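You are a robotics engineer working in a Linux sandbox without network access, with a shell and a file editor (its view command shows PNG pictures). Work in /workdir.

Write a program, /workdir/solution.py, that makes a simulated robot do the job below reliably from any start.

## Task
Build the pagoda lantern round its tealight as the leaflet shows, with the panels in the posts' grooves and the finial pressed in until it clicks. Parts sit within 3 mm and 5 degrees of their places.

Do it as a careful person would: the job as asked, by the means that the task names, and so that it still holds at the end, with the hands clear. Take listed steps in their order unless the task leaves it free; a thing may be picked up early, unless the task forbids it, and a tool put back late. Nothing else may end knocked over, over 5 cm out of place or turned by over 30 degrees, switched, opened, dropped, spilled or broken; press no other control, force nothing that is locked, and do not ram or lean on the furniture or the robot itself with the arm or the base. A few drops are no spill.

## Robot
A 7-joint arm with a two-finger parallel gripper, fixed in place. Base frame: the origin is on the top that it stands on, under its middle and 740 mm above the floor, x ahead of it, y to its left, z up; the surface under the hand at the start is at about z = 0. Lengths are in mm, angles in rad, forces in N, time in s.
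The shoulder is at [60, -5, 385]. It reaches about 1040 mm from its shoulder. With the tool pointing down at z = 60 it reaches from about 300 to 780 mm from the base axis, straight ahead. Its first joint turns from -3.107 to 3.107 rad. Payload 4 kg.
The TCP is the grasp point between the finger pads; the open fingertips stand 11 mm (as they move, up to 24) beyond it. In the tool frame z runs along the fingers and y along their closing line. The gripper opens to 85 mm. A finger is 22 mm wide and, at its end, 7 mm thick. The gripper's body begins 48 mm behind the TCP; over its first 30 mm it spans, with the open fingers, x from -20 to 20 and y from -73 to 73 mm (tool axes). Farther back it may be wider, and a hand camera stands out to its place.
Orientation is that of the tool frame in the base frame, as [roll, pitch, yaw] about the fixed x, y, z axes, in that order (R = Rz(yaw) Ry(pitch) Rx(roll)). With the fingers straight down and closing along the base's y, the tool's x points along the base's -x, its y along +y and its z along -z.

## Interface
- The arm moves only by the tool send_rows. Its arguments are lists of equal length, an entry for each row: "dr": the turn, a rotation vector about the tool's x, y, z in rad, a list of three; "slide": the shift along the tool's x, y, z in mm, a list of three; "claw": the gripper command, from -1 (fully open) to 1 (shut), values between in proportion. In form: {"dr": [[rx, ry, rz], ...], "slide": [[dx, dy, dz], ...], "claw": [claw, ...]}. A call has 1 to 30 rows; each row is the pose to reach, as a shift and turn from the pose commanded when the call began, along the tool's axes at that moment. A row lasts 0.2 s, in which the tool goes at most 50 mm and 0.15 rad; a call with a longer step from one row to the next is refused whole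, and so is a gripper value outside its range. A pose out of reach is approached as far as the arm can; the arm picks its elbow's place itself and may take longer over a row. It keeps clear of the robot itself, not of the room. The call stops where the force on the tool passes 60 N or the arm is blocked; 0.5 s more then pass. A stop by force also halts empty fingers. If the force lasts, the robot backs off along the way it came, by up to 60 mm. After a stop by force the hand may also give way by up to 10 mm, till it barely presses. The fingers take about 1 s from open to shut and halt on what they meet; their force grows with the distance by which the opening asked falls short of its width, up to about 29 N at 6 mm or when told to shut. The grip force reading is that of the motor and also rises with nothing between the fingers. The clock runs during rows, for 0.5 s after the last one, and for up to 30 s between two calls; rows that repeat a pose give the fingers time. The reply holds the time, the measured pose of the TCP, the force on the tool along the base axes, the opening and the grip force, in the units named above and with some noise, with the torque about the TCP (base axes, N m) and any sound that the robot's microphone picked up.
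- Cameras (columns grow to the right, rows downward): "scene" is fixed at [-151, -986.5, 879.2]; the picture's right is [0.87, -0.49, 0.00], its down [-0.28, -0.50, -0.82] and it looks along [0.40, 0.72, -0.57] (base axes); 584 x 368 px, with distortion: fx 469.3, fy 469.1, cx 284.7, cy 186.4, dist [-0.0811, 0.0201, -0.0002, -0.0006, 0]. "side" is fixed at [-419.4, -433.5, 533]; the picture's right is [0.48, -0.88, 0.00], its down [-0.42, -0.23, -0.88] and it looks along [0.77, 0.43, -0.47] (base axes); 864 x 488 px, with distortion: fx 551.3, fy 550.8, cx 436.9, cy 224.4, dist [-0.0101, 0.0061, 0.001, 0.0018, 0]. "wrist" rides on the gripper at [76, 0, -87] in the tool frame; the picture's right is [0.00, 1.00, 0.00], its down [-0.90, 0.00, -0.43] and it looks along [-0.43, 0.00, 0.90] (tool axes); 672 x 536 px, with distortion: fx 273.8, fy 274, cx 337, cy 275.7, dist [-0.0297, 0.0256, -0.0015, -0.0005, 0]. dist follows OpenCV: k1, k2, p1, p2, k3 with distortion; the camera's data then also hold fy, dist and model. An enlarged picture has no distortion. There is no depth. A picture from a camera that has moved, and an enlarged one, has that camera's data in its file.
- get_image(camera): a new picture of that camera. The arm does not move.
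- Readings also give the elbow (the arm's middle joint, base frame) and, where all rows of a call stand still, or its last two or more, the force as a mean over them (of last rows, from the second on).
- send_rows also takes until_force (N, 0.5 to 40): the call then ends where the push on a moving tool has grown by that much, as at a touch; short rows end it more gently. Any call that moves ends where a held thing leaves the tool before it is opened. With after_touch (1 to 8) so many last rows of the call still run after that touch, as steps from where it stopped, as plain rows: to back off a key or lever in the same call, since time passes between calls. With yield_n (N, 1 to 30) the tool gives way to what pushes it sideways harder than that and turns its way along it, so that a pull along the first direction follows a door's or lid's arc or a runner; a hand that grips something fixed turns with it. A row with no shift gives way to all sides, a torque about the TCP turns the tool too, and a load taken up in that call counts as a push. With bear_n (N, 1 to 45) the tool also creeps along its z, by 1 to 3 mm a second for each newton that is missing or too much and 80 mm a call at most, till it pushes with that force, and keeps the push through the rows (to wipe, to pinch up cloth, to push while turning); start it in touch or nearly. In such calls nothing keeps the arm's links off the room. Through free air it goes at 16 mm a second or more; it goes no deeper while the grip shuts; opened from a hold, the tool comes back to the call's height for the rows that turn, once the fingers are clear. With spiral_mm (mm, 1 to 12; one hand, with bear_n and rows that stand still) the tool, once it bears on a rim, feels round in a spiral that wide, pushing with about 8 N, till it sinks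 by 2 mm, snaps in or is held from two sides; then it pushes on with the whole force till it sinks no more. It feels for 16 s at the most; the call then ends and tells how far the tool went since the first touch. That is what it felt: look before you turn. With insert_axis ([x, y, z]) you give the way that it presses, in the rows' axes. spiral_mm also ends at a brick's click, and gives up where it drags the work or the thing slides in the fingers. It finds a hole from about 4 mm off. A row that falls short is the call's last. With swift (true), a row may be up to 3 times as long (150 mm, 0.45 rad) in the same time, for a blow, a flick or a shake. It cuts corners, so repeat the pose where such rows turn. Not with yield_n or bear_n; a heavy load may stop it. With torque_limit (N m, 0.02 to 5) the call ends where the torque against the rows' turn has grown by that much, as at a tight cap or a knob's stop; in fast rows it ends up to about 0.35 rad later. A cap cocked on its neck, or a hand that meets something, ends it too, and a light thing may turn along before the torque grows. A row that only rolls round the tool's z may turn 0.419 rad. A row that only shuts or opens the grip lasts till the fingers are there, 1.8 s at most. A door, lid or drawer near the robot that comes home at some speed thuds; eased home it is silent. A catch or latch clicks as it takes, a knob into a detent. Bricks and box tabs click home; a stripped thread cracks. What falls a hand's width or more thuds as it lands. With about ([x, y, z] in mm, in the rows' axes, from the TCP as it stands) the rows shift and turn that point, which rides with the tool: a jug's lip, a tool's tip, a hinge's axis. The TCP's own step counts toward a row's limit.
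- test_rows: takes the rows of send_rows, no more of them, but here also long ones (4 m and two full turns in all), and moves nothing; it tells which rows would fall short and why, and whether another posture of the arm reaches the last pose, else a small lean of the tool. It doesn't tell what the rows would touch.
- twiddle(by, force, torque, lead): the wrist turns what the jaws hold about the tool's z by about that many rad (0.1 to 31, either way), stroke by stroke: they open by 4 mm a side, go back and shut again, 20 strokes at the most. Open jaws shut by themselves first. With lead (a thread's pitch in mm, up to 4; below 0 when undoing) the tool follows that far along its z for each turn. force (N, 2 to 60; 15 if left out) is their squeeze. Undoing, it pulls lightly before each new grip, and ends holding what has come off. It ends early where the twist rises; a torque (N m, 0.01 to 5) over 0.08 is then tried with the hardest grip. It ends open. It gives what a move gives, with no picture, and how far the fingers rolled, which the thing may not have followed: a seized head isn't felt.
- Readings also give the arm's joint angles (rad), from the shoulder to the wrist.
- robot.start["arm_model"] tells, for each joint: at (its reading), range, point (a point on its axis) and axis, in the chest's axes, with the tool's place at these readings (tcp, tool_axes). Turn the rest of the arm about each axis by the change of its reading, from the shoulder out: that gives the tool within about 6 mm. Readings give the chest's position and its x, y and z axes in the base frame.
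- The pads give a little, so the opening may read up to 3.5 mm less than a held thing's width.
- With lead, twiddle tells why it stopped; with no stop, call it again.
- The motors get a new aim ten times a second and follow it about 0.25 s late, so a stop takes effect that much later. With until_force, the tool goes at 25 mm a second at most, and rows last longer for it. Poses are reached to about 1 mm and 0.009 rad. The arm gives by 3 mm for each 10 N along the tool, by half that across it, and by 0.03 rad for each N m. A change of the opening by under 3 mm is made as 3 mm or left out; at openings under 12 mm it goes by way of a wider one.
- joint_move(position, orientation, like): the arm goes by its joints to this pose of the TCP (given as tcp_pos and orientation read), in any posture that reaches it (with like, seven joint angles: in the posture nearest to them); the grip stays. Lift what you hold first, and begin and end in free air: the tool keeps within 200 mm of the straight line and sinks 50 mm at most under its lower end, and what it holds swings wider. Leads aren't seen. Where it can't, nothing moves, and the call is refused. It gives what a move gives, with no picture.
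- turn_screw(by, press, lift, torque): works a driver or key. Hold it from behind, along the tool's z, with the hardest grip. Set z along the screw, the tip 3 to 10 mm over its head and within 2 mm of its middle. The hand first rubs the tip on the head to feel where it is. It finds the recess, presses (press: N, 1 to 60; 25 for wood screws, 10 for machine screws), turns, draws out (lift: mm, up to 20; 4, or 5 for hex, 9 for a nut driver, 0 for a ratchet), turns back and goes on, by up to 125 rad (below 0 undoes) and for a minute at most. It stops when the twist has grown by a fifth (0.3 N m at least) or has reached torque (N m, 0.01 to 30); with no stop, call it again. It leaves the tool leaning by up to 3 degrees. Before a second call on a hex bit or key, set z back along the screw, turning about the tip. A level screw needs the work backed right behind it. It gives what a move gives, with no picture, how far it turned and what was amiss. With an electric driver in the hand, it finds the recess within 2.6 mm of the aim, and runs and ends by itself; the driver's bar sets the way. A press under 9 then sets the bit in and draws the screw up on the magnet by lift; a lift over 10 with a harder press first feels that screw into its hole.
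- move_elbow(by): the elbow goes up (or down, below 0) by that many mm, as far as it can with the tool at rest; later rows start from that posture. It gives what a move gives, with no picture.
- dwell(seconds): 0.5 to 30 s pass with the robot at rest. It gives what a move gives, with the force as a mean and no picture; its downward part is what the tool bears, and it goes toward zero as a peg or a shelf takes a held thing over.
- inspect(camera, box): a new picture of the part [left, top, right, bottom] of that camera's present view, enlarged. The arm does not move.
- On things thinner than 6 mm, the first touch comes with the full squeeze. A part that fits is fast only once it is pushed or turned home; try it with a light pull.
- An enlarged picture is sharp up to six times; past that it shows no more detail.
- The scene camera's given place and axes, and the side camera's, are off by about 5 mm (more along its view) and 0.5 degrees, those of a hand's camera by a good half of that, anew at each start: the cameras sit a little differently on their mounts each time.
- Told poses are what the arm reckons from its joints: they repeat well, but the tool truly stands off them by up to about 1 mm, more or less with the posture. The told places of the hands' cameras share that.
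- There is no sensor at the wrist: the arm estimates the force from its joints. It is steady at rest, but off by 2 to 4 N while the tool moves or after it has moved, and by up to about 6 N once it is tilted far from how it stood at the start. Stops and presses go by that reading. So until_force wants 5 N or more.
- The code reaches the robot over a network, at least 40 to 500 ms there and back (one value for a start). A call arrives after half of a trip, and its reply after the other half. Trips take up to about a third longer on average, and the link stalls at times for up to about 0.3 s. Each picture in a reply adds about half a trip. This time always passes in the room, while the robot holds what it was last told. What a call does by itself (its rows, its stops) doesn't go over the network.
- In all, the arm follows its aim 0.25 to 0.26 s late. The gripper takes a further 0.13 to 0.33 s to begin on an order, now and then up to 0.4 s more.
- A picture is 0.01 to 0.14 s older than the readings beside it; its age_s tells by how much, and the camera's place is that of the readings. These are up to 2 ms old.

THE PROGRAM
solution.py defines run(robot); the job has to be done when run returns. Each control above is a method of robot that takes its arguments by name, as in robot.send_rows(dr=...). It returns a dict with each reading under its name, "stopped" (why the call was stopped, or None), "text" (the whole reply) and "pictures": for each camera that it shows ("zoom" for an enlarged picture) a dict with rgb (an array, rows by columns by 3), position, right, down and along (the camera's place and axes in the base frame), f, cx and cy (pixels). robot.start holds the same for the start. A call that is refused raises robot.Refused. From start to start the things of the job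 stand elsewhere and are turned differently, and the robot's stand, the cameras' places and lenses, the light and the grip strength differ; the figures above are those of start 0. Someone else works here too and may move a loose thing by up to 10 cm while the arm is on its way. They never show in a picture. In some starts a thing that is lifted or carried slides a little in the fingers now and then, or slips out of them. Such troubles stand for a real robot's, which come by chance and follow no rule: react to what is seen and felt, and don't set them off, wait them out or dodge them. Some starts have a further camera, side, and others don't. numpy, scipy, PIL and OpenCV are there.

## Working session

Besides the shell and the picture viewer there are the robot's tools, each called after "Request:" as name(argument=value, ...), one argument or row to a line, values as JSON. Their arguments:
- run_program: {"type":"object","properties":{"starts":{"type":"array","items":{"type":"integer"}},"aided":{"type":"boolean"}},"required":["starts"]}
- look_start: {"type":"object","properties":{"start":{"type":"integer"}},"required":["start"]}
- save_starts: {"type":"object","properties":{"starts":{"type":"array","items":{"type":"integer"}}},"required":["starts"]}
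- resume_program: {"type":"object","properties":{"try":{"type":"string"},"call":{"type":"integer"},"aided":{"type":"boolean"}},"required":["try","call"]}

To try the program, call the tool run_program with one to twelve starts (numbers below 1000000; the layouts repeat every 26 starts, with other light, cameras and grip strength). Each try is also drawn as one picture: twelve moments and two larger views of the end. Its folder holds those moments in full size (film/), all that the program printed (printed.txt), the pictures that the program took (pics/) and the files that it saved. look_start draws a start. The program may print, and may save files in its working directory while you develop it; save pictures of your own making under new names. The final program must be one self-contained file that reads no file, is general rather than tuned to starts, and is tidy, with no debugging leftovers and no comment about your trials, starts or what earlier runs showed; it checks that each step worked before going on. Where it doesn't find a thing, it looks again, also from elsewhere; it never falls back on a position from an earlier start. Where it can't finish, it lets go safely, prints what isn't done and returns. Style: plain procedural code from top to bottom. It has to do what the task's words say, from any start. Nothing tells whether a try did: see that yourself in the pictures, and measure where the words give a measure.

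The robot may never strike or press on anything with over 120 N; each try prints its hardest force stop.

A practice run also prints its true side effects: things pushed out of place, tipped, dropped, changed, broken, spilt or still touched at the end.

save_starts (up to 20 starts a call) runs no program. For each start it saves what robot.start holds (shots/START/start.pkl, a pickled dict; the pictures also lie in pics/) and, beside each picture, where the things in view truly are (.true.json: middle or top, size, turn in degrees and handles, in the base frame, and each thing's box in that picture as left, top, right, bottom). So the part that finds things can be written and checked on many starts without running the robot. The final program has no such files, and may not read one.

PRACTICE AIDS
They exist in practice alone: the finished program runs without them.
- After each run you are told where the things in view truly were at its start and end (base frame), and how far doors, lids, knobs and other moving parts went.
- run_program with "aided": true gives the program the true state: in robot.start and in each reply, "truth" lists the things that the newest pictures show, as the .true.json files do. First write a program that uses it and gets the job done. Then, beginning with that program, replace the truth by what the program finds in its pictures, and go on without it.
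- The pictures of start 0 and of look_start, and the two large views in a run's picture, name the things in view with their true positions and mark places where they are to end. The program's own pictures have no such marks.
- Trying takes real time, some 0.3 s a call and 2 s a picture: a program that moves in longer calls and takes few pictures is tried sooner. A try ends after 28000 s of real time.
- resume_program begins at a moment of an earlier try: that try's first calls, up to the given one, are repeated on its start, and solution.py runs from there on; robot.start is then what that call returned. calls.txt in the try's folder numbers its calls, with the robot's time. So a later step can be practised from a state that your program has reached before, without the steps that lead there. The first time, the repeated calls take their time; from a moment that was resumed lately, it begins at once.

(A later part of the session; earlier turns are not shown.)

View /workdir/out/e1.png

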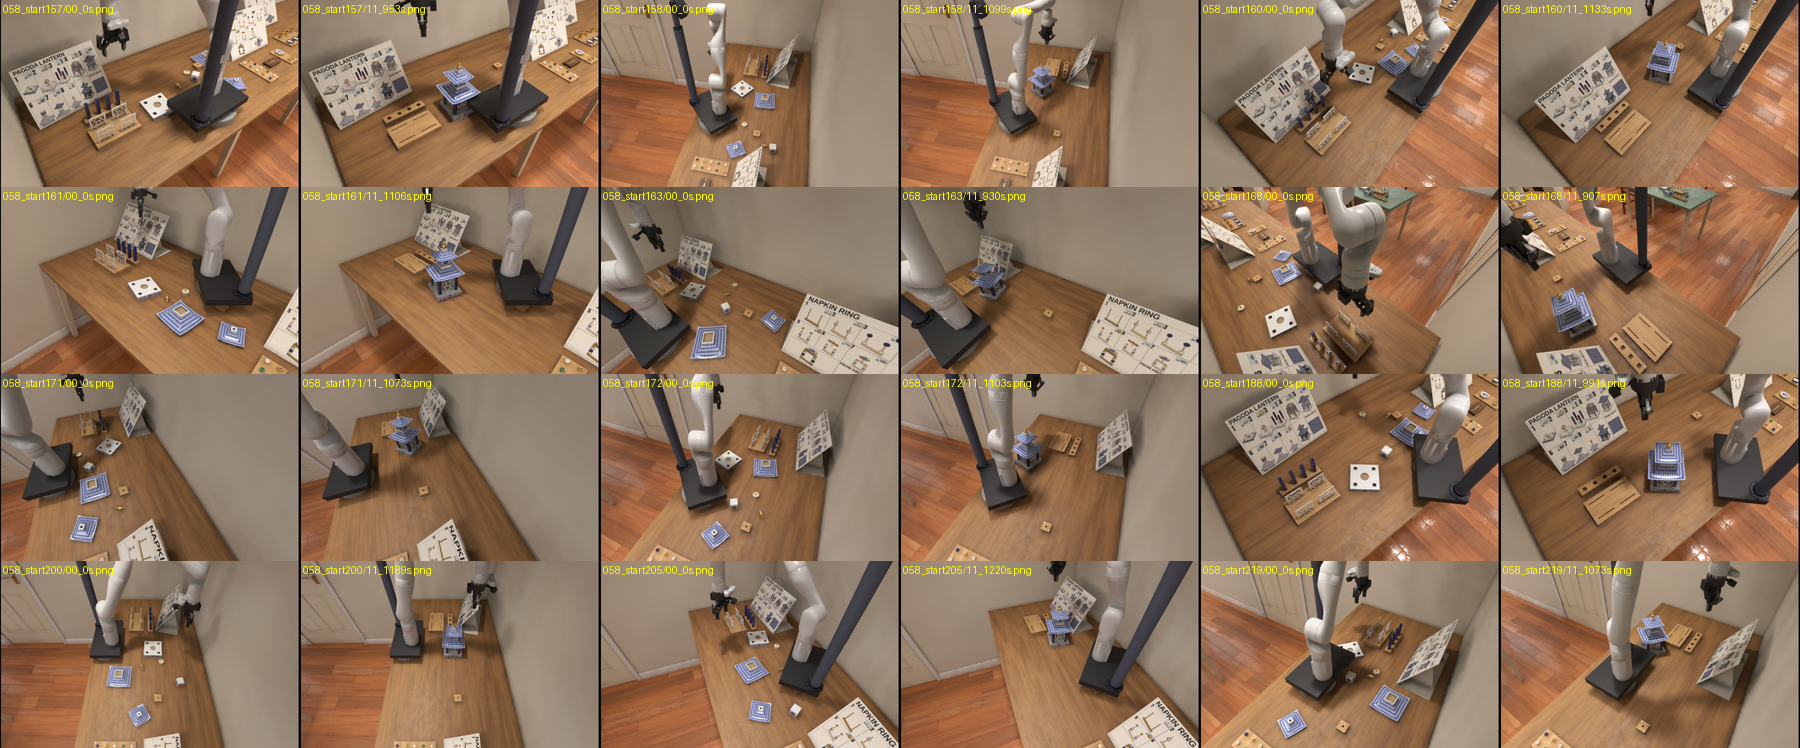

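```bash
cd /workdir && sed -i '/^    doubt = edge_on  # dev$/d' dev/src/70_handle.py && dev/final.sh && sed -n 85,520p solution.py
```

```text
2130 solution.py
# PLAIN edges show as a change of shade, OUTLINE edges also change colour where they bound the
# part in the picture, RIM edges always change colour toward their second face, and SMOOTH
# edges show only where they bound the part.

PLAIN, OUTLINE, RIM, SMOOTH = range(4)
X, Y, Z = np.eye(3)

PLINTH_TOP, SOCKET_AT, SOCKET_FLOOR, RECESS_FLOOR = 24.0, 44.1, 8.0, 18.0
POST_LENGTH, PANEL_WIDTH, PANEL_HEIGHT = 116.0, 79.0, 98.0
RACK_FLOOR, RACK_TOP = 8.0, 26.0
FINIAL_BALL = 21.3


def edge(points, face_a, face_b, kind, step=2.0, rounding=0.0):
    points = np.array(points, float)
    along = np.r_[0, np.cumsum(norm(np.diff(points, axis=0)))]
    count = max(1, int(round(along[-1] / step)))
    ends = np.array([np.interp(np.linspace(0, along[-1], count + 1), along, c) for c in points.T]).T
    way = np.diff(ends, axis=0)
    rest = np.r_[face_a, face_b, rounding, kind]
    return np.hstack([(ends[1:] + ends[:-1]) / 2, way / norm(way)[:, None], np.tile(rest, (count, 1))])


def repeated(rows, times):
    """The edges together with their copies turned round the part's axis."""
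    rows = np.vstack(rows)
    copies = []
    for k in range(times):
        copy = rows.copy()
        copy[:, :12] = apply(pose(yaw=360.0 * k / times), rows[:, :12].reshape(-1, 3)).reshape(-1, 12)
        copies.append(copy)
    return np.vstack(copies)


def moved(rows, d):
    return rows + np.r_[d, np.zeros(11)]


def square(half, z, face_a, face_b, kind, step=2.0, rounding=0.0):
    end = half - 0.8
    return repeated([edge([(half, -end, z), (half, end, z)], face_a, face_b, kind, step, rounding)], 4)


def circle(radius, z, face_a, face_b, kind, count, rounding=0.0):
    return repeated([edge([(radius, -0.1, z), (radius, 0.1, z)], face_a, face_b, kind, 1, rounding)], count)


def block(half_x, half_y, low, high, x=0.0, y=0.0):
    """A box as its middle and half sizes."""
    return np.array([x, y, (low + high) / 2, half_x, half_y, (high - low) / 2])


def plinth_model():
    socket = moved(square(8.5, PLINTH_TOP, Z, -X, RIM, 1.5), (SOCKET_AT, SOCKET_AT, 0))
    return dict(edges=np.vstack([square(68, PLINTH_TOP, Z, X, RIM, 3), repeated([socket], 4),
                                 circle(20.15, PLINTH_TOP, Z, -X, RIM, 40)]),
                solids=[block(68, 68, 0, PLINTH_TOP)], colour='pale', turns=4)


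def tealight_model(top=17.0, radius=19.0):
    flame = [(22.5, 3.75), (24.5, 3.65), (26.5, 3.2), (28.5, 2.55), (30.5, 1.8), (32.3, 0.95)]
    side = edge([(radius, 0, 1.5), (radius, 0, top - 1)], *[pose(yaw=a)[:3, 0] for a in (-3.75, 3.75)], SMOOTH, 1.5)
    return dict(edges=np.vstack([circle(radius, top, Z, X, OUTLINE, 72), circle(radius, 0.8, -Z, X, OUTLINE, 72),
                                 circle(17, top, Z, Z, PLAIN, 36), repeated([side], 48)]),
                balls=np.array(flame), solids=[block(13.4, 13.4, 0, top - 1)],
                hull=[block(19, 8, 0, top), block(8, 19, 0, top), block(15, 15, 0, top), block(4, 4, top, 33)],
                colour='pale', turns=0)


def post_model(rounding=0.9):
    rows = [edge([(8, 8, 2), (8, 8, POST_LENGTH - 2)], X, Y, OUTLINE, 2.5, rounding)]
    for z, face in ((POST_LENGTH, Z), (0, -Z)):
        for s in (1, -1):
            rows.append(edge([(8, 3 * s, z), (8, 7 * s, z)], face, X, OUTLINE, 0.7, rounding))
            rows.append(edge([(4.8, 2 * s, z), (7, 2 * s, z)], face, -s * Y, PLAIN, 0.8, rounding))
        rows.append(edge([(4.05, -1.5, z), (4.05, 1.5, z)], face, X, PLAIN, 0.75))
    corners = [block(2.6, 2.6, 0.4, POST_LENGTH - 0.4, 5 * a, 5 * b) for a in (1, -1) for b in (1, -1)]
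    return dict(edges=repeated(rows, 4), solids=corners + [block(4, 4, 0, POST_LENGTH)],
                hull=[block(8, 8, 0, POST_LENGTH)], colour='navy', turns=4)


def panel_model():
    w, h, t = PANEL_WIDTH / 2, PANEL_HEIGHT, 1.5
    rows = []
    for z, face in ((h, Z), (0, -Z)):
        rows.append(edge([(1 - w, t, z), (w - 1, t, z)], face, Y, OUTLINE, 2))
        rows.append(edge([(w, -1.0, z), (w, 1.0, z)], face, X, OUTLINE, 0.12))
    for s in (1, -1):
        rows.append(edge([(w, s * t, 1), (w, s * t, h - 1)], X, s * Y, OUTLINE, 2.5))
    return dict(edges=repeated(rows, 2), solids=[block(w, t, 0, h)], colour='pale', turns=2)


def roof_model(half, eave, sweep, neck, top, collar, hole, flare, lip, bevel=0.6, power=3.0):
    """half, eave, sweep: the eaves' half width, height and rise at the corners; neck, top, collar:
    the collar's foot, top and half width; hole, flare: its opening's half width and chamfer."""
    u = np.linspace(-0.98, 0.98, 25)
    line = np.c_[np.full(25, half), half * u, eave + sweep * np.abs(u) ** power]
    rows = [edge(line, Z, X, RIM, half / 25),
            edge([(collar, collar, neck + 1), (collar, collar, top - 1)], X, Y, PLAIN, 2)]
    edges = np.vstack([repeated(rows, 4), square(collar, top, Z, X, PLAIN, collar / 8, bevel),
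                       square(collar, neck, X, X, PLAIN, collar / 6),
                       square(hole, top - flare, Z, -X, RIM, max(hole / 8, 0.8))])
    steps = [block(collar + f * (half - collar), collar + f * (half - collar), eave - 2, eave + g * (neck - eave))
             for f, g in ((0.15, 0.7), (0.35, 0.4), (0.6, 0.15))]
    opening = hole + flare
    walls = [block((collar - opening) / 2, collar - 0.3, neck, top - 0.3, s * (collar + opening) / 2 - 0.3 * s)
             for s in (1, -1)]
    walls += [w[[1, 0, 2, 4, 3, 5]] for w in walls]
    return dict(edges=edges, solids=steps + walls + [block(half - 0.5, half - 0.5, eave - 2.5, eave - 0.5)],
                hull=steps + [block(half, half, eave - 3, eave + sweep), block(collar, collar, 0, top),
                              block(lip, lip, 0, eave)], colour='pale', turns=4)


def storey_model(bevel=1.2):
    slope = (X + Z) / np.sqrt(2)
    rows = [edge([(21, 21, 2.5), (21, 21, 47.5)], X, Y, OUTLINE)]
    rings = [square(21 - bevel, 50, Z, slope, OUTLINE), square(21, 50 - bevel, slope, X, OUTLINE),
             square(21 - bevel, 0, -Z, slope * (1, 1, -1), OUTLINE), square(21, bevel, slope * (1, 1, -1), X, OUTLINE)]
    return dict(edges=np.vstack([repeated(rows, 4)] + rings),
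                solids=[block(21, 21, bevel, 50 - bevel), block(21 - bevel, 21 - bevel, 0, 50)],
                colour='pale', turns=4)


def finial_model():
    """The finial is turned on a lathe: its outline is that of a chain of balls (height, radius)."""
    balls = [(4.2, 4), (5.6, 4), (7, 4), (FINIAL_BALL, 10.8), (36.4, 6.8), (41.3, 3.5), (43, 2.8), (44.8, 2), (47, 1.05)]
    return dict(edges=np.vstack([circle(8, 10.1, -Z, X, OUTLINE, 36), circle(2.7, 0, -Z, X, OUTLINE, 16)]),
                balls=np.array(balls, float), solids=[block(5.6, 5.6, 10.3, 14)],
                hull=[block(4, 4, 0, 10), block(9, 9, 10, 31), block(5, 5, 31, 47)], colour='gold', turns=0)


def holder_model():
    """The wooden block with a hole that is screwed to the table."""
    return dict(edges=np.vstack([square(24, 20, Z, X, PLAIN), circle(4.8, 20, Z, -X, PLAIN, 24)]),
                solids=[block(24, 24, 0, 20)], colour='pit', turns=4)


MODELS = {'plinth': plinth_model(), 'tealight': tealight_model(), 'post': post_model(), 'panel': panel_model(),
          'large roof': roof_model(78, 11, 8.5, 39, 54, 27, 21.5, 0.6, 58.5, 0.0),
          'upper storey': storey_model(),
          'small roof': roof_model(52, 10, 6, 31, 45, 12, 4.25, 1.7, 27.5, 0.3),
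          'finial': finial_model(), 'holder': holder_model()}
# The robot's stand: its plate and the head of its mast as boxes, its round parts as x, y, radius and height.
PLATE, MAST_HEAD = block(108, 177, 68, 101, 12, 43), block(55, 55, 790, 900, -35, 180)
COLUMNS = np.array([(-53, 180, 30, 900), (-53, 180, 44, 116), (0, 0, 108, 68), (60, 0, 50, 440)])
STAND = np.array([PLATE] + [block(radius, radius, 0, min(top, 300), x, y) for x, y, radius, top in COLUMNS])
KIT = {'plinth': 1, 'large roof': 1, 'small roof': 1, 'panel': 4, 'post': 4, 'upper storey': 1, 'tealight': 1, 'finial': 1}
LENGTH = {'post': POST_LENGTH, 'panel': PANEL_HEIGHT, 'upper storey': 50}  # of the parts whose ends are alike


def variants(name):
    """The turns that leave a part looking the same."""
    turns = MODELS[name]['turns'] or 16
    return [pose(yaw=360.0 * k / turns) for k in range(turns)]


def end_for_end(name, T):
    return T @ pose(z=LENGTH[name], roll=180)


# ---------------------------------------------------------------- pictures

def camera_pose(raw):
    T = np.eye(4)
    T[:3, :3] = Rotation.from_matrix(np.array([raw['right'], raw['down'], raw['along']]).T).as_matrix()
    T[:3, 3] = raw['position']
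    return T


def picture(raw, on_hand):
    """A picture without distortion, with the hand's pose and opening if it rode on the hand."""
    rgb, f = np.ascontiguousarray(raw['rgb'], np.uint8), float(raw['f'])
    if raw.get('dist') is not None:
        given = np.array([[f, 0, raw['cx']], [0, raw.get('fy', f), raw['cy']], [0, 0, 1]])
        wanted = np.array([[f, 0, raw['cx']], [0, f, raw['cy']], [0, 0, 1]])
        maps = cv2.initUndistortRectifyMap(given, np.array(raw['dist'], float), None, wanted, rgb.shape[1::-1], cv2.CV_32FC1)
        rgb = cv2.remap(rgb, *maps, cv2.INTER_LINEAR, borderMode=cv2.BORDER_REPLICATE)
    pic = dict(rgb=rgb.astype(np.float32), f=f, centre=np.array([raw['cx'], raw['cy']], float),
               told=camera_pose(raw), hand=None)
    if on_hand:
        pic.update(hand=pic['told'] @ inv(S['told mount']), gap=S['gap'])
        pic['hand'][:3, 3] = S['hand'][:3, 3]
        S['hand'] = pic['hand']
    return pic


def slimmed(pic):
    """A copy of a hand's picture without what was worked out from it, which takes much memory."""
    return dict({key: pic[key] for key in ('f', 'centre', 'told', 'hand', 'gap')}, rgb=np.uint8(pic['rgb']))


def eye(pic):
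    return pic['told'] if pic['hand'] is None else pic['hand'] @ S['mount']


def project(pic, points):
    local = apply(inv(eye(pic)), points)
    depth = np.maximum(local[..., 2:], 1e-3)
    return local[..., :2] / depth * pic['f'] + pic['centre']


def within(pic, uv, border=0):
    height, width = pic['rgb'].shape[:2]
    return ((uv[..., 0] >= border) & (uv[..., 0] <= width - 1 - border)
            & (uv[..., 1] >= border) & (uv[..., 1] <= height - 1 - border))


def lookup(image, uv):
    u = np.clip(np.rint(uv[..., 0]), 0, image.shape[1] - 1).astype(np.intp)
    v = np.clip(np.rint(uv[..., 1]), 0, image.shape[0] - 1).astype(np.intp)
    return image[v, u]


def step_up(value, low, high):
    return np.clip((value - low) / (high - low), 0, 1)


def tones(pic):
    """Warmth and yellowness of each pixel, measured against the table's wood."""
    if 'tones' not in pic:
        r, g, b = np.log(cv2.GaussianBlur(np.float32(pic['rgb']), (0, 0), 0.7) + 6).transpose(2, 0, 1)
        red, blue = pic.get('wood') or S['wood']
        pic['tones'] = (r - b - red - blue, (g - b - blue) - 1.25 * (r - g - red))
    return pic['tones']


def colour(pic, name):
    """How much each pixel looks like that colour, from 0 to 1."""
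    if name not in pic:
        warmth, yellow = tones(pic)
        if name == 'pale':
            found = step_up(warmth, 0.0, -0.45)
        elif name == 'blue':
            found = step_up(yellow, -0.02, -0.12) * step_up(warmth, -0.5, -0.7)
        elif name == 'navy':
            found = step_up(yellow, -0.08, -0.3) * step_up(warmth, 0.0, -0.3)
        elif name == 'pit':
            grey = pic['rgb'].mean(axis=2).astype(np.uint8)
            wood = cv2.blur((warmth > -0.3).astype(np.float32), (21, 21))
            found = step_up(grey / (cv2.medianBlur(grey, 21) + 1.0), 0.8, 0.5) * step_up(wood, 0.7, 0.9)
        else:
            found = step_up(yellow, 0.12, 0.3) * step_up(warmth, -0.35, -0.1)
        pic[name] = found.astype(np.float32)
    return pic[name]


def fingertip(gap):
    """How far the fingertips stand beyond the TCP at that opening."""
    return float(np.sqrt(57.5 ** 2 - (gap / 2 - 5.7) ** 2) - 33.2)


def hand_boxes(gap):
    tip, inner = fingertip(gap), gap / 2
    boxes = [block(38, 40, -145, -70), block(20, 40, -75, -47)]
    for s in (1, -1):
        boxes += [block(11, 3.75, tip - 37.5, tip, y=s * (inner + 3.75)),
                  block(9, 4, tip - 37.5, tip - 6, y=s * (inner + 10)),
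                  block(19.5, 16, -75, tip - 37, y=s * (inner + 16.5)),
                  block(14, 20, -90, tip - 45, y=s * min(inner + 26, 53))]
    return boxes


def corners(boxes):
    signs = np.array([(a, b, c) for a in (-1, 1) for b in (-1, 1) for c in (-1, 1)])
    return boxes[:, None, :3] + boxes[:, None, 3:] * signs


def fill_box(image, pic, box, value):
    """Paint a box, given by its corners, into an image of the picture's size."""
    if (apply(inv(eye(pic)), box)[:, 2] > 5).all():
        cv2.fillConvexPoly(image, cv2.convexHull(np.rint(project(pic, box)).astype(np.int32)), float(value))
    return image


def unmasked(pic):
    """1 where the picture shows the room and 0 where it shows the hand or the robot's stand."""
    mask = np.ones(pic['rgb'].shape[:2], np.float32)
    for box in corners(STAND):
        fill_box(mask, pic, box, 0)
    if pic['hand'] is not None:
        for box in apply(pic['hand'], corners(np.array(hand_boxes(pic['gap'])[1:]) + (0, 0, 0, 2, 2, 2))):
            fill_box(mask, pic, box, 0)
    return mask


def hidden(origin, points, T, boxes, margin):
    """Which points are hidden from the origin by these boxes, which stand at pose T."""
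    if not len(points) or not len(boxes):
        return np.zeros(len(points), bool)
    back, boxes = inv(T), np.array(boxes)
    start = apply(back, origin)
    way = (apply(back, points) - start)[:, None]
    way = np.where(np.abs(way) < 1e-9, 1e-9, way)
    half = np.maximum(boxes[:, 3:] + margin, 0.05)
    a, b = (boxes[:, :3] - half - start) / way, (boxes[:, :3] + half - start) / way
    enter, leave = np.minimum(a, b).max(axis=2), np.maximum(a, b).min(axis=2)
    return ((enter < leave) & (enter < 1) & (leave > 0)).any(axis=1)


def in_sight(pic, points, others=()):
    """Which points the picture shows, with the hand and the other things (pose, boxes) in the way."""
    origin = eye(pic)[:3, 3]
    seen = within(pic, project(pic, points), 4)
    if pic['hand'] is not None:
        seen[seen] = ~hidden(origin, points[seen], pic['hand'], hand_boxes(pic['gap']), 0.4)
    for T, boxes in others:
        seen[seen] = ~hidden(origin, points[seen], T, boxes, 0.5)
    return seen


# ---------------------------------------------------------------- fitting a shape to pictures

def ball_outlines(balls, origin):
    """Points, outward normals and directions of the outline of a chain of balls on the z axis."""
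    rows = []
    for z, radius in balls:
        view = origin - z * Z
        distance = norm(view)
        view = view / distance
        a = np.cross(view, X if abs(view[0]) < 0.9 else Y)
        a /= norm(a)
        angle = np.linspace(0, 2 * np.pi, int(8 + 5 * radius), endpoint=False)[:, None]
        out = np.cos(angle) * a + np.sin(angle) * np.cross(view, a)
        rows.append(np.hstack([z * Z + radius * (out + view * radius / distance), out, np.cross(view, out)]))
    return np.vstack(rows).reshape(-1, 3, 3).transpose(1, 0, 2)


def contour(pic, model, T, others=()):
    """The model's edges as the picture should show them: the points in the part's frame, their
    pixels, their normals in the picture (outward), and whether the colour changes across them."""
    origin = apply(inv(T), eye(pic)[:3, 3])
    rows = model['edges']
    point, way, face_a, face_b, rounding, kind = *rows[:, :12].reshape(-1, 4, 3).transpose(1, 0, 2), *rows[:, 12:].T
    view = origin - point
    view /= norm(view)[:, None]
    facing_a, facing_b = (face_a * view).sum(axis=1), (face_b * view).sum(axis=1)
    bounding = (facing_a > 0) != (facing_b > 0)
    across = np.cross(way, view)
    across /= norm(across)[:, None] + 1e-9
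    between = face_a + face_b
    out = np.where(((kind == RIM) & ~bounding)[:, None], face_b - face_a, between)
    across *= np.where((across * out).sum(axis=1) < 0, -1, 1)[:, None]
    bulge = np.where(bounding[:, None], across, between / norm(between)[:, None])
    point = point + rounding[:, None] * (bulge - between)
    coloured = (kind == RIM) | ((kind != PLAIN) & bounding)
    keep = (bounding | ((facing_a > 0) & (kind != SMOOTH))) & (np.abs((way * view).sum(axis=1)) < 0.99)
    point, way, across, coloured = point[keep], way[keep], across[keep], coloured[keep]
    if 'balls' in model:
        more, out, along = ball_outlines(model['balls'], origin)
        point, way, across = np.vstack([point, more]), np.vstack([way, along]), np.vstack([across, out])
        coloured = np.r_[coloured, np.ones(len(more), bool)]
        ray = (point - origin) / norm(point - origin)[:, None]
        miss = norm(np.cross(model['balls'][:, :1] * Z - origin, ray[:, None]))
        keep = (miss > model['balls'][:, 1] - 0.1).all(axis=1)
        point, way, across, coloured = point[keep], way[keep], across[keep], coloured[keep]
    keep = ~hidden(origin, point + 0.15 * across, np.eye(4), model['solids'], -0.1)
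    keep &= in_sight(pic, apply(T, point), others)
    point, way, across, coloured = point[keep], way[keep], across[keep], coloured[keep]
    uv = project(pic, apply(T, point))
    along = project(pic, apply(T, point + 0.1 * way)) - uv
    normal = along[:, ::-1] * (1, -1) / (norm(along)[:, None] + 1e-12)
    normal *= np.where(((project(pic, apply(T, point + 0.1 * across)) - uv) * normal).sum(axis=1) < 0, -1, 1)[:, None]
    return point, uv, normal, coloured


def pixel_motion(pic, T, points):
    """How the points' pixels move with a small shift and turn of the frame T that they are given in."""
    C = inv(eye(pic)) @ T
    local = apply(C, points)
    moves = np.concatenate([np.tile(np.eye(3), (len(points), 1, 1)), np.cross(np.eye(3), points[:, None])], axis=1)
    moves = moves @ C[:3, :3].T
    depth = local[:, None, 2:]
    return (pic['f'] * (moves[..., :2] - local[:, None, :2] * moves[..., 2:] / depth) / depth).transpose(0, 2, 1)


def edge_offsets(pic, uv, normal, reach):
    """How far along each normal the nearest clear edge lies, in pixels, and how strong it is."""
    steps = np.arange(-np.ceil(reach) - 3, np.ceil(reach) + 3.1, 0.5)
    profile = 0
    for side in (-1.2, 0, 1.2):
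        at = (uv[:, None] + steps[:, None] * normal[:, None] + side * normal[:, None, ::-1] * (1, -1)).astype(np.float32)
        profile = profile + cv2.remap(pic['rgb'], at[..., 0], at[..., 1], cv2.INTER_LINEAR, borderMode=cv2.BORDER_REPLICATE) / 3
    slope = norm(ndimage.gaussian_filter1d(profile, 1.4, axis=1, order=1, mode='nearest')) * 2
    peak = (slope[:, 1:-1] >= slope[:, :-2]) & (slope[:, 1:-1] > slope[:, 2:]) & (np.abs(steps[1:-1]) <= reach)
    merit = np.where(peak, slope[:, 1:-1] * np.exp(-(steps[1:-1] / reach) ** 2), 0)
    best, row = merit.argmax(axis=1) + 1, np.arange(len(uv))
    before, at, after = slope[row, best - 1], slope[row, best], slope[row, best + 1]
    offset = steps[best] + 0.25 * np.clip((after - before) / (2 * at - before - after + 1e-6), -1, 1)
    shade = np.clip(130 / (profile.mean(axis=(1, 2)) + 10), 1, 1.8)
    return offset, np.where(merit.max(axis=1) > 0, at * shade, 0)


def edge_energy(pic, blur):
    key = ('energy', blur)
    if key not in pic:
        smooth = cv2.GaussianBlur(pic['rgb'], (0, 0), 0.8)
        gx, gy = cv2.Sobel(smooth, -1, 1, 0, scale=1 / 8), cv2.Sobel(smooth, -1, 0, 1, scale=1 / 8)
        xx, xy, yy = (gx * gx).sum(axis=2), (gx * gy).sum(axis=2), (gy * gy).sum(axis=2)
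        field = np.dstack([xx - yy, 2 * xy]) / (xx + yy + 60)[..., None]
        pic[key] = cv2.GaussianBlur(field, (0, 0), blur) * np.float32(np.hypot(blur, 1.5) / 1.5)
    return pic[key]


def search(pics, model, frame, local, spread, others):
    """The frame near this one at which the edges and colour borders of the part that stands at
    local in it agree best with the pictures."""
    rng = np.random.default_rng(0)
    centre, width = np.zeros(6), spread.copy()
    for _ in range(4):
        tries = centre + rng.uniform(-2, 2, (2500, 6)) * width
        tries[0] = centre
        merit, samples = np.zeros(len(tries)), 0
        now = frame @ twist(centre)
        for pic in pics:
            point, uv, normal, coloured = contour(pic, model, now @ local, others)
            some = rng.permutation(len(point))[:160]
            if len(some) < 6:
                continue
            point, uv, normal, coloured = point[some], uv[some], normal[some], coloured[some]
            motion = pixel_motion(pic, now, apply(local, point))
            blur = float(np.clip(np.round(0.3 * np.median(norm(np.einsum('nij,ni->nj', motion, normal) * width))), 1, 6))
            at = (uv + np.tensordot(tries - centre, motion, (1, 2))).astype(np.float32)
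            double = np.c_[normal[:, 0] ** 2 - normal[:, 1] ** 2, 2 * normal[:, 0] * normal[:, 1]]
            merit += np.minimum((lookup(edge_energy(pic, blur), at) * double).sum(axis=2), 1).sum(axis=1)
            paint = cv2.GaussianBlur(colour(pic, model['colour']), (0, 0), 0.6 * blur)
            out = normal[coloured] * (1 + blur)
            merit += 1.5 * np.maximum(lookup(paint, at[:, coloured] - out) - lookup(paint, at[:, coloured] + out), 0).sum(axis=1)
            samples += len(some)
        centre = tries[np.argmax(merit / max(samples, 1) - 0.008 * ((tries / spread) ** 2).sum(axis=1))]
        width = width * 0.42
    return frame @ twist(centre)


def fit(pics, name, T, prior, spread, others=(), coarse=True):
    """Fit a part to pictures. spread says how far it may be from T, as three shifts and three
    turns of the frame prior. Gives its pose, the share of its edges that were found, and the
```

```bash
cd /workdir && grep -nE "#|print\(" solution.py | cut -c1-170 | head -80; grep -nEi "trial|start [0-9]|run [0-9]|earlier run|debug|open\(|pickle|truth|sleep|dwell" solution.py | head; awk 'length>140' solution.py | wc -l; python3 -m pyflakes solution.py 2>&1 | head
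```

```text
17:# ---------------------------------------------------------------- poses
83:# ---------------------------------------------------------------- the kit's shapes
84:# An edge is a row: point, direction, the normals of its two faces, its rounding, and its kind.
85:# PLAIN edges show as a change of shade, OUTLINE edges also change colour where they bound the
86:# part in the picture, RIM edges always change colour toward their second face, and SMOOTH
87:# edges show only where they bound the part.
227:# The robot's stand: its plate and the head of its mast as boxes, its round parts as x, y, radius and height.
232:LENGTH = {'post': POST_LENGTH, 'panel': PANEL_HEIGHT, 'upper storey': 50}  # of the parts whose ends are alike
245:# ---------------------------------------------------------------- pictures
395:# ---------------------------------------------------------------- fitting a shape to pictures
549:# ---------------------------------------------------------------- the room
552:MARGIN, SLIM_MARGIN = 14.0, 5.0  # from what the map holds; a fallen part may leave no more than the slim one
660:# ---------------------------------------------------------------- the arm
772:        print('The arm has met something, and keeps farther from the walls now.')
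1032:# ---------------------------------------------------------------- finding parts in wide pictures
1033:# How a part may rest: its pose, how far a turn changes its looks, and a level slice through it
1034:# as its colour, its height, the half sizes of its outline and those of a hole in it.
1047:# The poses in which a part rests on bare table.
1177:# ---------------------------------------------------------------- looking
1179:FINEST = 6.0  # pixels to a millimetre
1433:# ---------------------------------------------------------------- taking parts
1434:# A pinch: the point on the part between the pads, how far toward the part's foot the fingertips
1435:# may go from there, the part's width, the openings asked before and for the grip, the turn of the
1436:# closing line from the part's y, how far short of its seat the part is let go, and the skew that it
1437:# can keep between the pads. The tealight is a thin cup that the full squeeze would dent.
1572:        print(f"The {thing['name']} has slipped out of the fingers.")
1607:        print(f'The {name} is not seen where it was.')
1625:# ---------------------------------------------------------------- putting parts in place
1806:            print(f'The {name} has slid in the fingers.')
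1865:# ---------------------------------------------------------------- the job
1866:# A step: the part, the part below that shows its place best, its poses in that one's frame, how deep it
1867:# goes in, and how far back, outward and up from its way in it is held so that the hand's camera sees both.
2038:            print(f"The {part['name']} has left its place.")
2130:    print('Not done: ' + undone if undone else 'The lantern is built and the finial clicked.')
2
python3.13: No module named pyflakes
```

```bash
cd /workdir && grep -n "^# -----" solution.py; sed -n '/^# -.*the arm/,/^# -.*spot/p' solution.py | head -400
```

```text
17:# ---------------------------------------------------------------- poses
83:# ---------------------------------------------------------------- the kit's shapes
245:# ---------------------------------------------------------------- pictures
395:# ---------------------------------------------------------------- fitting a shape to pictures
549:# ---------------------------------------------------------------- the room
660:# ---------------------------------------------------------------- the arm
1032:# ---------------------------------------------------------------- finding parts in wide pictures
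1177:# ---------------------------------------------------------------- looking
1433:# ---------------------------------------------------------------- taking parts
1625:# ---------------------------------------------------------------- putting parts in place
1865:# ---------------------------------------------------------------- the job
# ---------------------------------------------------------------- the arm

SHOULDER, UPPER_ARM, FOREARM, HAND = np.array([60.0, 0.0, 385.0]), 421.0, 314.0, 309.5
FLIP, FINGER_BALLS, ELBOW_ROOM = np.diag([1.0, -1.0, -1.0]), 32, 95.0
FIRST_STEPS = np.pad([(0, 0, 0), (0, 0, 70), (0, 50, 0), (0, 0, 130), (0, -50, 0), (12, 20, 0), (-12, 20, 0)], ((0, 0), (0, 3)))


def mast_turn(bow):
    """How far the first joint turns toward the mast with the upper arm bowed so far. Its head meets a high elbow."""
    return 1.22 + 0.26 * step_up(bow, 0.55, 0.85)


def elbow_at(turn, bow):
    """Where the elbow is at these angles of the first two joints."""
    return SHOULDER + UPPER_ARM * np.c_[np.sin(bow) * np.cos(turn), np.sin(bow) * np.sin(turn), np.cos(bow)]


def posture(hands):
    """Joint angles in rad, the wrist's distance from the shoulder, and the elbow. The elbow is up;
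    toward the mast or a wall the first joint stays behind and the forearm swings on."""
    wrist = hands[:, :3, 3] - HAND * hands[:, :3, 2] - SHOULDER
    span = norm(wrist)
    d = np.clip(span, 150, UPPER_ARM + FOREARM - 1)
    q = np.zeros((len(hands), 7))
    q[:, 3] = np.arccos((d * d - UPPER_ARM ** 2 - FOREARM ** 2) / (2 * UPPER_ARM * FOREARM))
    along = (UPPER_ARM + FOREARM * np.cos(q[:, 3])) * span / d
    bow = np.arccos(wrist[:, 2] / span) - np.arccos(along / span)
    q[:, 0] = np.minimum(np.arctan2(wrist[:, 1], wrist[:, 0]), mast_turn(bow))
    cramped = ELBOW_ROOM + 55 - mapped(S['walls'], elbow_at(q[:, 0], bow))
    q[:, 0] -= np.clip(q[:, 0], -1, 1) * np.clip(cramped / 250, 0, 0.45)
    ahead = wrist[:, 0] * np.cos(q[:, 0]) + wrist[:, 1] * np.sin(q[:, 0])
    q[:, 1] = np.arctan2(ahead, wrist[:, 2]) - np.arccos(np.clip(along / np.hypot(ahead, wrist[:, 2]), -1, 1))
    upper_arm = Rotation.from_euler('ZY', q[:, :2])
    beyond = upper_arm.inv().apply(wrist)
    q[:, 2] = -np.arctan2(beyond[:, 1], beyond[:, 0])
    M = (upper_arm * Rotation.from_euler('ZY', q[:, 2:4] * (-1, 1))).inv().as_matrix() @ hands[:, :3, :3]
    q[:, 4] = -np.arctan2(M[:, 1, 2], M[:, 0, 2])
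    q[:, 5] = np.arccos(np.clip(M[:, 2, 2], -1, 1))
    q[:, 6] = -np.arctan2(-M[:, 2, 1], M[:, 2, 0])
    return q, span, elbow_at(q[:, 0], q[:, 1])


def slack(hands):
    """How far these poses are from the arm's limits, in mm or about that; below 0 is out of reach."""
    q, span, _ = posture(hands)
    roll = q[:, 4] + q[:, 6]
    bent = np.min([2.0 - q[:, 5], q[:, 5] - 0.2, 2.9 - np.abs(q[:, 6]), 2.3 - np.abs(q[:, 4]), 2.95 - np.abs(roll)], axis=0)
    straight = np.min([0.7 - q[:, 5], 2.4 - np.abs(wrap(roll, 2 * np.pi)), np.maximum(0.3 - q[:, 5], np.abs(q[:, 4]) - 2.1)], axis=0)
    angles = np.min([np.maximum(bent, np.minimum(straight, 0.1)), 2.1 + q[:, 0], 2 * (q[:, 1] - 0.08), 0.85 - np.abs(q[:, 2])], axis=0)
    return np.min([span - 255, 728 - span, 100 * angles], axis=0)


def hand_balls(gap):
    """The hand as balls (x, y, z, radius) in the tool's frame; the fingers' ends come first."""
    tip, inner = fingertip(gap), gap / 2
    balls = [(x, s * (inner + 3.7), tip - z, 3.7) for s in (1, -1) for x in (-7.6, 0, 7.6) for z in (3.4, 13, 23, 33)]
    balls += [(x, s * (inner + 8), tip - z, 6) for s in (1, -1) for x in (-4, 4) for z in (14, 27)]
    for s in (1, -1):
        balls += [(x, s * (inner + y), tip - z, 11) for x in (-9, 9) for y, z in ((11, 46), (21, 50))]
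        balls += [(0, s * min(inner + 28, 54), -52, 21), (0, s * 50, -78, 22), (62, s * 25, -150, 26)]
    balls += [(0, 0, -68, 21), (0, 0, -105, 43), (80, 0, -100, 23), (52, 0, -112, 20), (-42, 0, -110, 20)]
    return np.array(balls + [(0, 0, z, 48) for z in (-145, -190, -235, -275, -HAND)])


def part_balls(name, grip):
    """A held part as small balls along the edges of its hull, in the tool's frame."""
    points = apply(grip, box_edges(hull(name), 32))
    return np.c_[points, np.zeros(len(points))]


def clearance(hands, balls, skip=()):
    """The least room of the hand's balls, the forearm and the elbow at each of these poses."""
    if len(hands) > 1500:
        return np.concatenate([clearance(half, balls, skip) for half in np.array_split(hands, 2)])
    elbow = posture(hands)[2]
    wrist = hands[:, :3, 3] - HAND * hands[:, :3, 2]
    points = balls[:, :3] @ hands[:, :3, :3].transpose(0, 2, 1) + hands[:, None, :3, 3]
    along = (elbow - SHOULDER)[:, None] / UPPER_ARM
    nearest = SHOULDER + along * np.clip(((points - SHOULDER) * along).sum(axis=2), 0, UPPER_ARM)[..., None]
    own = (norm(points - nearest) - balls[:, 3] - 55).min(axis=1)
    forearm = wrist[:, None] + np.linspace(0.2, 1, 5)[:, None] * (elbow - wrist)[:, None]
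    room = room_at(np.concatenate([points, forearm], axis=1), np.r_[balls[:, 3], np.full(5, 50.0)], skip)
    return np.min([room.min(axis=1), own, mapped(S['walls'], elbow) - ELBOW_ROOM], axis=0)


def linkage(angles):
    """The tool's pose at these joint angles, which are told more finely than its orientation, and how
    it shifts and turns with each of them."""
    model, T, axes, points = S['model'], pose(z=SHOULDER[2]), [], []
    for axis, point, now, then in zip(model['axis'], np.array(model['point']), angles, model['at']):
        axes.append(T[:3, :3] @ axis)
        points.append(apply(T, point))
        T = T @ twist(np.r_[point, np.array(axis) * (now - then)]) @ pose(*-point)
    hand = pose(*apply(T, model['tcp']))
    hand[:3, :3] = Rotation.from_matrix(T[:3, :3] @ np.array(model['tool_axes']).T).as_matrix()
    return hand, np.hstack([np.cross(axes, hand[:3, 3] - points), axes]).T


def steer():
    """Draw the reckoned aim of the arm toward the hand: a little within the joints' play, else wholly."""
    d = untwist(inv(S['aim']) @ S['hand'])
    gains = 0.25 + 0.75 * np.array([step_up(norm(d[:3]), 0.9, 1.6), step_up(norm(d[3:]), 0.007, 0.014)])
    S['aim'] = S['aim'] @ twist(d * np.repeat(gains, 3))


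def note(reply, passed=None):
    """Take in the readings after a move through these poses. Gives the reason if it was stopped."""
    S['hand'] = linkage(reply['joint angles'])[0]
    S['hand'][:3, 3] = reply['tcp_pos']
    S['gap'], S['reply'] = reply['finger_gap'], reply
    S['clicked'] |= any(sound in str(reply.get('heard')) for sound in ('snap', 'click'))
    if 'leant' in reply['text']:
        print('The arm has met something, and keeps farther from the walls now.')
        S['knocks'] += 1
        map_walls([])
    if passed is None:
        S['aim'] = S['hand']
    elif reply['stopped']:
        passed = np.concatenate([line(a, b, 0.5, 0.01) for a, b in zip([S['aim']] + passed, passed)])
        S['aim'] = passed[norm(passed[:, :3, 3] - S['hand'][:3, 3]).argmin()]
    else:
        S['aim'] = passed[-1]
    steer()
    return reply['stopped']


def follow(hands, **options):
    """Move through poses that lie a row apart and come to rest. Gives the reason if the move was stopped."""
    hands = list(hands) + [hands[-1]] * 3
    while hands:
        hands[:1] = line(S['aim'], hands[0], 45, 0.14)
        rows = np.array([untwist(inv(S['aim']) @ T) for T in hands[:30]])
        count = int(np.argmax(np.r_[norm(rows[:, 3:]) > 2.6, True]))
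        reply = S['robot'].send_rows(dr=rows[:count, 3:].tolist(), slide=rows[:count, :3].tolist(),
                                     claw=[S['claw']] * count, **options)
        if note(reply, hands[:count]):
            return reply['stopped']
        hands = hands[count:]
    return None


def line(start, end, step=30.0, turn=0.12):
    d = untwist(inv(start) @ end)
    count = int(max(1, np.ceil(norm(d[:3]) / step), np.ceil(norm(d[3:]) / turn)))
    return np.array([start @ twist(d * (k + 1) / count) for k in range(count)])


def go(end, step=30.0, **options):
    return follow(line(S['aim'], end, step), **options)


def set_gap(gap):
    """Ask for an opening and wait till the fingers are there or have met something."""
    S['claw'] = float(np.clip(1 - gap / 42.5, -1, 1))
    for _ in range(3):
        before = S['gap']
        follow([S['aim']])
        if abs(S['gap'] - gap) < 1.2 or abs(S['gap'] - before) < 0.3:
            break


def polar(T):
    """A pose as bearing and distance from the shoulder, height, two tilts and a spin."""
    bearing = heading(T[:3, 3] - SHOULDER)
    R = pose(yaw=-bearing)[:3, :3] @ T[:3, :3] @ FLIP
    swing = np.degrees(turn_between(Z, R[:, 2]))
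    spin = heading(Rotation.from_rotvec(-swing, degrees=True).apply(R[:, 0]))
    return np.array([bearing, norm(T[:2, 3] - SHOULDER[:2]), T[2, 3], swing[0], swing[1], spin])


def from_polar(c):
    zero = np.zeros(len(c))
    turn = Rotation.from_rotvec(c[:, :1] * Z, degrees=True)
    hands = np.tile(np.eye(4), (len(c), 1, 1))
    hands[:, :3, :3] = (turn * Rotation.from_rotvec(np.c_[c[:, 3:5], zero], degrees=True)
                        * Rotation.from_rotvec(c[:, 5:] * Z, degrees=True)).as_matrix() @ FLIP
    hands[:, :3, 3] = turn.apply(np.c_[c[:, 1], zero, c[:, 2]]) + SHOULDER * (1, 1, 0)
    return hands


def lifted(c, height, pull, keep):
    """That pose raised to the height, drawn in, with less tilt, and brought within reach."""
    c = np.r_[c[0], c[1] - pull, max(c[2], height), keep * c[3:5], c[5]]
    rise = c[2] + HAND * np.cos(np.radians(norm(c[3:5]))) - SHOULDER[2]
    behind = HAND * np.sin(np.radians(c[4]))
    c[1] = np.clip(c[1] + behind, 290 + 75 * step_up(rise, 150, 330), np.sqrt(705 ** 2 - rise ** 2)) - behind
    return c


def path_through(stops):
    rows = [stops[0][None]]
    for a, b in zip(stops, stops[1:]):
        d = b - a
        shift = norm(np.r_[np.radians(d[0]) * max(a[1], b[1]), d[1:3]])
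        turn = abs(d[0] + d[5]) + np.radians(max(norm(a[3:5]), norm(b[3:5]))) * abs(d[0]) + norm(d[3:5])
        count = int(np.ceil(max(shift / 32, turn / 7, abs(d[0]) / 7, abs(d[5]) / 7)))
        rows.append(a + d * np.arange(1, count + 1)[:, None] / max(count, 1))
    return from_polar(np.vstack(rows))


def best_path(options, ends, balls, skip):
    """The first of these lists of stops that keeps ample room, else the best one, and its rating.
    Near the journey's ends a path may be as tight as they are."""
    tight, least = clearance(ends, balls, skip), min(0, slack(ends)[0]) - 1
    best, best_rating = None, -np.inf
    for stops in options:
        hands = path_through(stops)
        if slack(hands).min() < least:
            continue
        fine = np.concatenate([hands, hands[1:]])
        fine[len(hands):, :3, 3] = (hands[1:, :3, 3] + hands[:-1, :3, 3]) / 2
        room = clearance(fine, balls, skip)
        wanted = (tight + 0.15 * norm(fine[:, None, :3, 3] - ends[:, :3, 3])).min(axis=1)
        rating = (room - np.minimum(wanted, 22)).min()
        if rating > best_rating and (room > np.minimum(wanted - 3, 2)).all():
            best, best_rating = stops, rating
        if best_rating > -3:
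            break
    return best, best_rating


def ways_up(T, height):
    """Lists of stops that lead from a pose up to the height, with a first step aside or back along the fingers."""
    c = polar(T)
    back = np.array([polar(T @ pose(z=-distance)) for distance in (0, 50, 100, 160)])
    back[:, 5] = np.unwrap(back[:, 5], period=360)
    starts = [[c, c + step] for step in FIRST_STEPS] + [list(back[:count]) for count in (2, 3, 4)]
    return [stops + [lifted(stops[-1], height, pull, keep)] for stops in starts for pull in (0, 100, 200)
            for keep in (0, 1)[:1 + (norm(c[3:5]) > 8)]]


def route(start, end, balls, skip=()):
    """A path of rows between two poses that keeps clear of everything, or None."""
    a, b, ends = polar(start), polar(end), np.array([start, end])
    lowest = 150 + (balls[:, 2] + balls[:, 3]).max()
    direct = norm(start[:3, 3] - end[:3, 3]) < 130 or min(a[2], b[2]) > lowest
    best, best_rating = best_path([[a, b]] * bool(direct), ends, balls, skip)
    for height in np.arange(lowest, lowest + 190, 45):
        if best_rating > -3:
            break
        up, down = (best_path(ways_up(T, height), ends, balls, skip)[0] for T in ends)
        if up and down:
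            detours = [[]] + [[lifted(c, height, pull, 0) for c in (up[-1], down[-1])] for pull in (0, 100, 200, 300)]
            stops, rating = best_path([up + detour + down[::-1] for detour in detours], ends, balls, skip)
            if rating > best_rating:
                best, best_rating = stops, rating
    return path_through(best)[1:] if best else None


def load_balls():
    """The balls of the hand as it is now, with what it holds, and the things that they leave out."""
    held = S['held']
    if held is None:
        return hand_balls(max(S['gap'], 42.5 * (1 - S['claw']))), ()
    return np.vstack([hand_balls(S['gap']), part_balls(held['name'], S['grip'])]), (held,)


def straighten(like):
    """Take a posture like the usual one for that pose, by a joint move that ends where the hand is.
    False if that would wind the wrist up or is refused."""
    q = posture(like[None])[0][0]
    if abs(q[4]) > 2.3 or abs(q[4] + q[6]) > np.pi:
        return False
    try:
        note(S['robot'].joint_move(position=S['reply']['tcp_pos'], like=q.tolist(),
                                   orientation=Rotation.from_matrix(S['hand'][:3, :3]).as_euler('xyz').tolist()))
    except S['robot'].Refused:
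        return False
    return True


def turn_left(turn, bow):
    """How far the first joint may still turn toward the mast."""
    return mast_turn(bow) + 0.14 - turn


def wall_left(turn, bow):
    """How much nearer the elbow may still come to a wall."""
    return mapped(S['walls'], elbow_at(turn, bow)) - ELBOW_ROOM


def mind_elbow(ahead):
    """Bring the elbow away from the mast or a wall, or back up over the hand, which is bound for the pose ahead."""
    hands, angles = np.array([S['hand'], ahead]), S['reply']['joint angles']
    usual, roomy = posture(hands)[0], clearance(hands[:1], *load_balls())[0] > 20
    left = wall_left(*usual.T[:2])
    if left.min() < 70:
        if roomy and abs(angles[0] - usual[left.argmin(), 0]) > 0.1:
            straighten(hands[left.argmin()])
        return
    if roomy and turn_left(*angles[:2]) < 0.08:
        straighten(S['hand'])
    for _ in range(2):
        turn, bow, swing = S['reply']['joint angles'][:3]
        most = 0.1 if wall_left(turn, bow)[0] < 70 else 0.3 if turn > 1.2 else 0.5
        if swing > most or (swing < -most and turn < 0.8):
            try:
                note(S['robot'].move_elbow(by=250), [S['aim']])
            except S['robot'].Refused:
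                break


def safe_rows(hands):
    """How many of these poses the arm can pass, moving its joints as little as it can, before its elbow
    swings near the mast, a wall or the table. None at all if the first would bring it too near a wall."""
    angles = np.array(S['reply']['joint angles'])
    least = min(wall_left(*angles[:2])[0] - 1, -5)
    for count, hand in enumerate(np.repeat(hands, 2, axis=0)):
        T, motion = linkage(angles)
        angles += np.linalg.pinv(motion) @ np.r_[hand[:3, 3] - T[:3, 3], untwist(hand @ inv(T))[3:]]
        turn, bow, swing = angles[:3]
        if turn_left(turn, bow) < 0 or wall_left(turn, bow)[0] < 25 or (abs(swing) > 0.5 and bow > 1.46):
            return max(count // 2, int(wall_left(turn, bow)[0] > least))
    return len(hands)


def take_route(end):
    """Go to a pose by a clear route. False if there is none or the arm did not get there.
    The elbow swings out as the hand spins, so it is minded before the descent and where it would stray."""
    hands = route(S['hand'], end, *load_balls())
    if hands is None or not len(hands):
        return hands is not None
    descent = len(hands) - int(np.argmax(hands[::-1, 2, 3] > hands[:, 2, 3].max() - 1))
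    done = 0
    for stop in [descent] * (descent < len(hands) - 2) + [len(hands)]:
        while done < stop:
            count = safe_rows(hands[done:stop])
            if not count or follow(hands[done:done + count]):
                return False
            done += count
            mind_elbow(hands[:done + 10][-1])
    return norm(S['hand'][:3, 3] - end[:3, 3]) < 10


def clear_ones(hands, least):
    hands = np.array(hands)
    hands = hands[slack(hands) > 0]
    return hands[clearance(hands, *load_balls()) > least] if len(hands) else hands


def mind_wrist():
    """A wrist that has folded over to its mirrored posture soon meets its stops. It is turned back
    high over the table and nearly straight, where the hand swings little."""
    roll, bend = S['reply']['joint angles'][4:6]
    if bend < -0.25 and abs(roll) > 1.5:
        hands = from_polar(np.array([(bearing, 540, 400, 0, -42, np.copysign(75, roll)) for bearing in (0, -30, 30, -55)]))
        if any(take_route(T) for T in clear_ones(hands, 35)):
            straighten(S['hand'])


def travel(end):
    """Go to a pose; an empty hand first has its wrist set right. False if the arm did not get there."""
    if S['held'] is None:
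        mind_wrist()
    return take_route(end)


def first_clear(hands, least=15.0):
    """Go to the first of these poses that is in reach and clear. False if there is none."""
    return any(travel(T) for T in clear_ones(hands, least)[:4])


def draw_in():
    """From where the hand stands at first, go up and inward, unwind the wrist and straighten the arm."""
    here, wrist = polar(S['hand']), np.degrees(S['reply']['joint angles'][6])
    here[5] = wrist + wrap(here[5] - wrist)
    there = np.r_[np.clip(here[0], -50, 50), 400, max(here[2], 380), 0, 0, np.clip(here[5], -110, 110)]
    follow(path_through([here, there])[1:])
    if not straighten(S['hand']):
        mind_elbow(S['hand'])


# ---------------------------------------------------------------- finding parts in wide pictures
# How a part may rest: its pose, how far a turn changes its looks, and a level slice through it
# as its colour, its height, the half sizes of its outline and those of a hole in it.

RESTS = {
    'plinth': [(pose(), 90, 'pale', 24, (68, 68), (15, 15))],
    'tealight': [(pose(), 0, 'pale', 15, (17, 17), (0, 0))],
    'post': [(pose(z=RACK_FLOOR), 0, 'navy', 105, (8, 8), (0, 0))],
    'panel': [(pose(z=RACK_FLOOR), 180, 'pale', 102, (39, 3), (0, 0))],
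    'large roof': [(pose(), 90, 'blue', 14, (76, 76), (22, 22))],
    'upper storey': [(pose(), 90, 'pale', 48, (21, 21), (0, 0))],
    'small roof': [(pose(), 90, 'blue', 12, (50, 50), (10, 10))],
    'finial': [(pose(-20.6, 0, 16.3, pitch=105), 180, 'gold', 10, (17, 8), (0, 0))],
    'holder': [(pose(), 0, 'pit', 18, (3, 3), (0, 0))]}
SLICE = 2.5
# The poses in which a part rests on bare table.
LIES = {'plinth': [pose()], 'tealight': [pose(), pose(-8, 0, 19, pitch=90)], 'post': [pose(), pose(-58, 0, 8, pitch=90)],
        'panel': [pose(0, 49, 1.5, roll=90)], 'large roof': [pose()], 'upper storey': [pose(), pose(-25, 0, 21, pitch=90)],
        'small roof': [pose()], 'finial': [RESTS['finial'][0][0]]}


def level_slice(pics, paint, z):
    """How much each place at that height shows the colour, as a mean over the pictures."""
    size = int(MAP_CELLS[1] * CELL / SLICE), int(MAP_CELLS[0] * CELL / SLICE)
    total, count = np.zeros(size[::-1], np.float32), np.zeros(size[::-1], np.float32)
    plane = np.array([[0, SLICE, MAP_CORNER[0]], [SLICE, 0, MAP_CORNER[1]], [0, 0, z], [0, 0, 1]])
    for pic in map(slimmed, pics):
        lens = np.array([[pic['f'], 0, pic['centre'][0]], [0, pic['f'], pic['centre'][1]], [0, 0, 1]])
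```

```bash
cd /workdir && cp solution.py dev/final_059.py && rm -rf dev/src_059 && cp -r dev/src dev/src_059 && md5sum solution.py
```

```text
29bee9c4b5af800780afbe45ff13d8cf  solution.py
```

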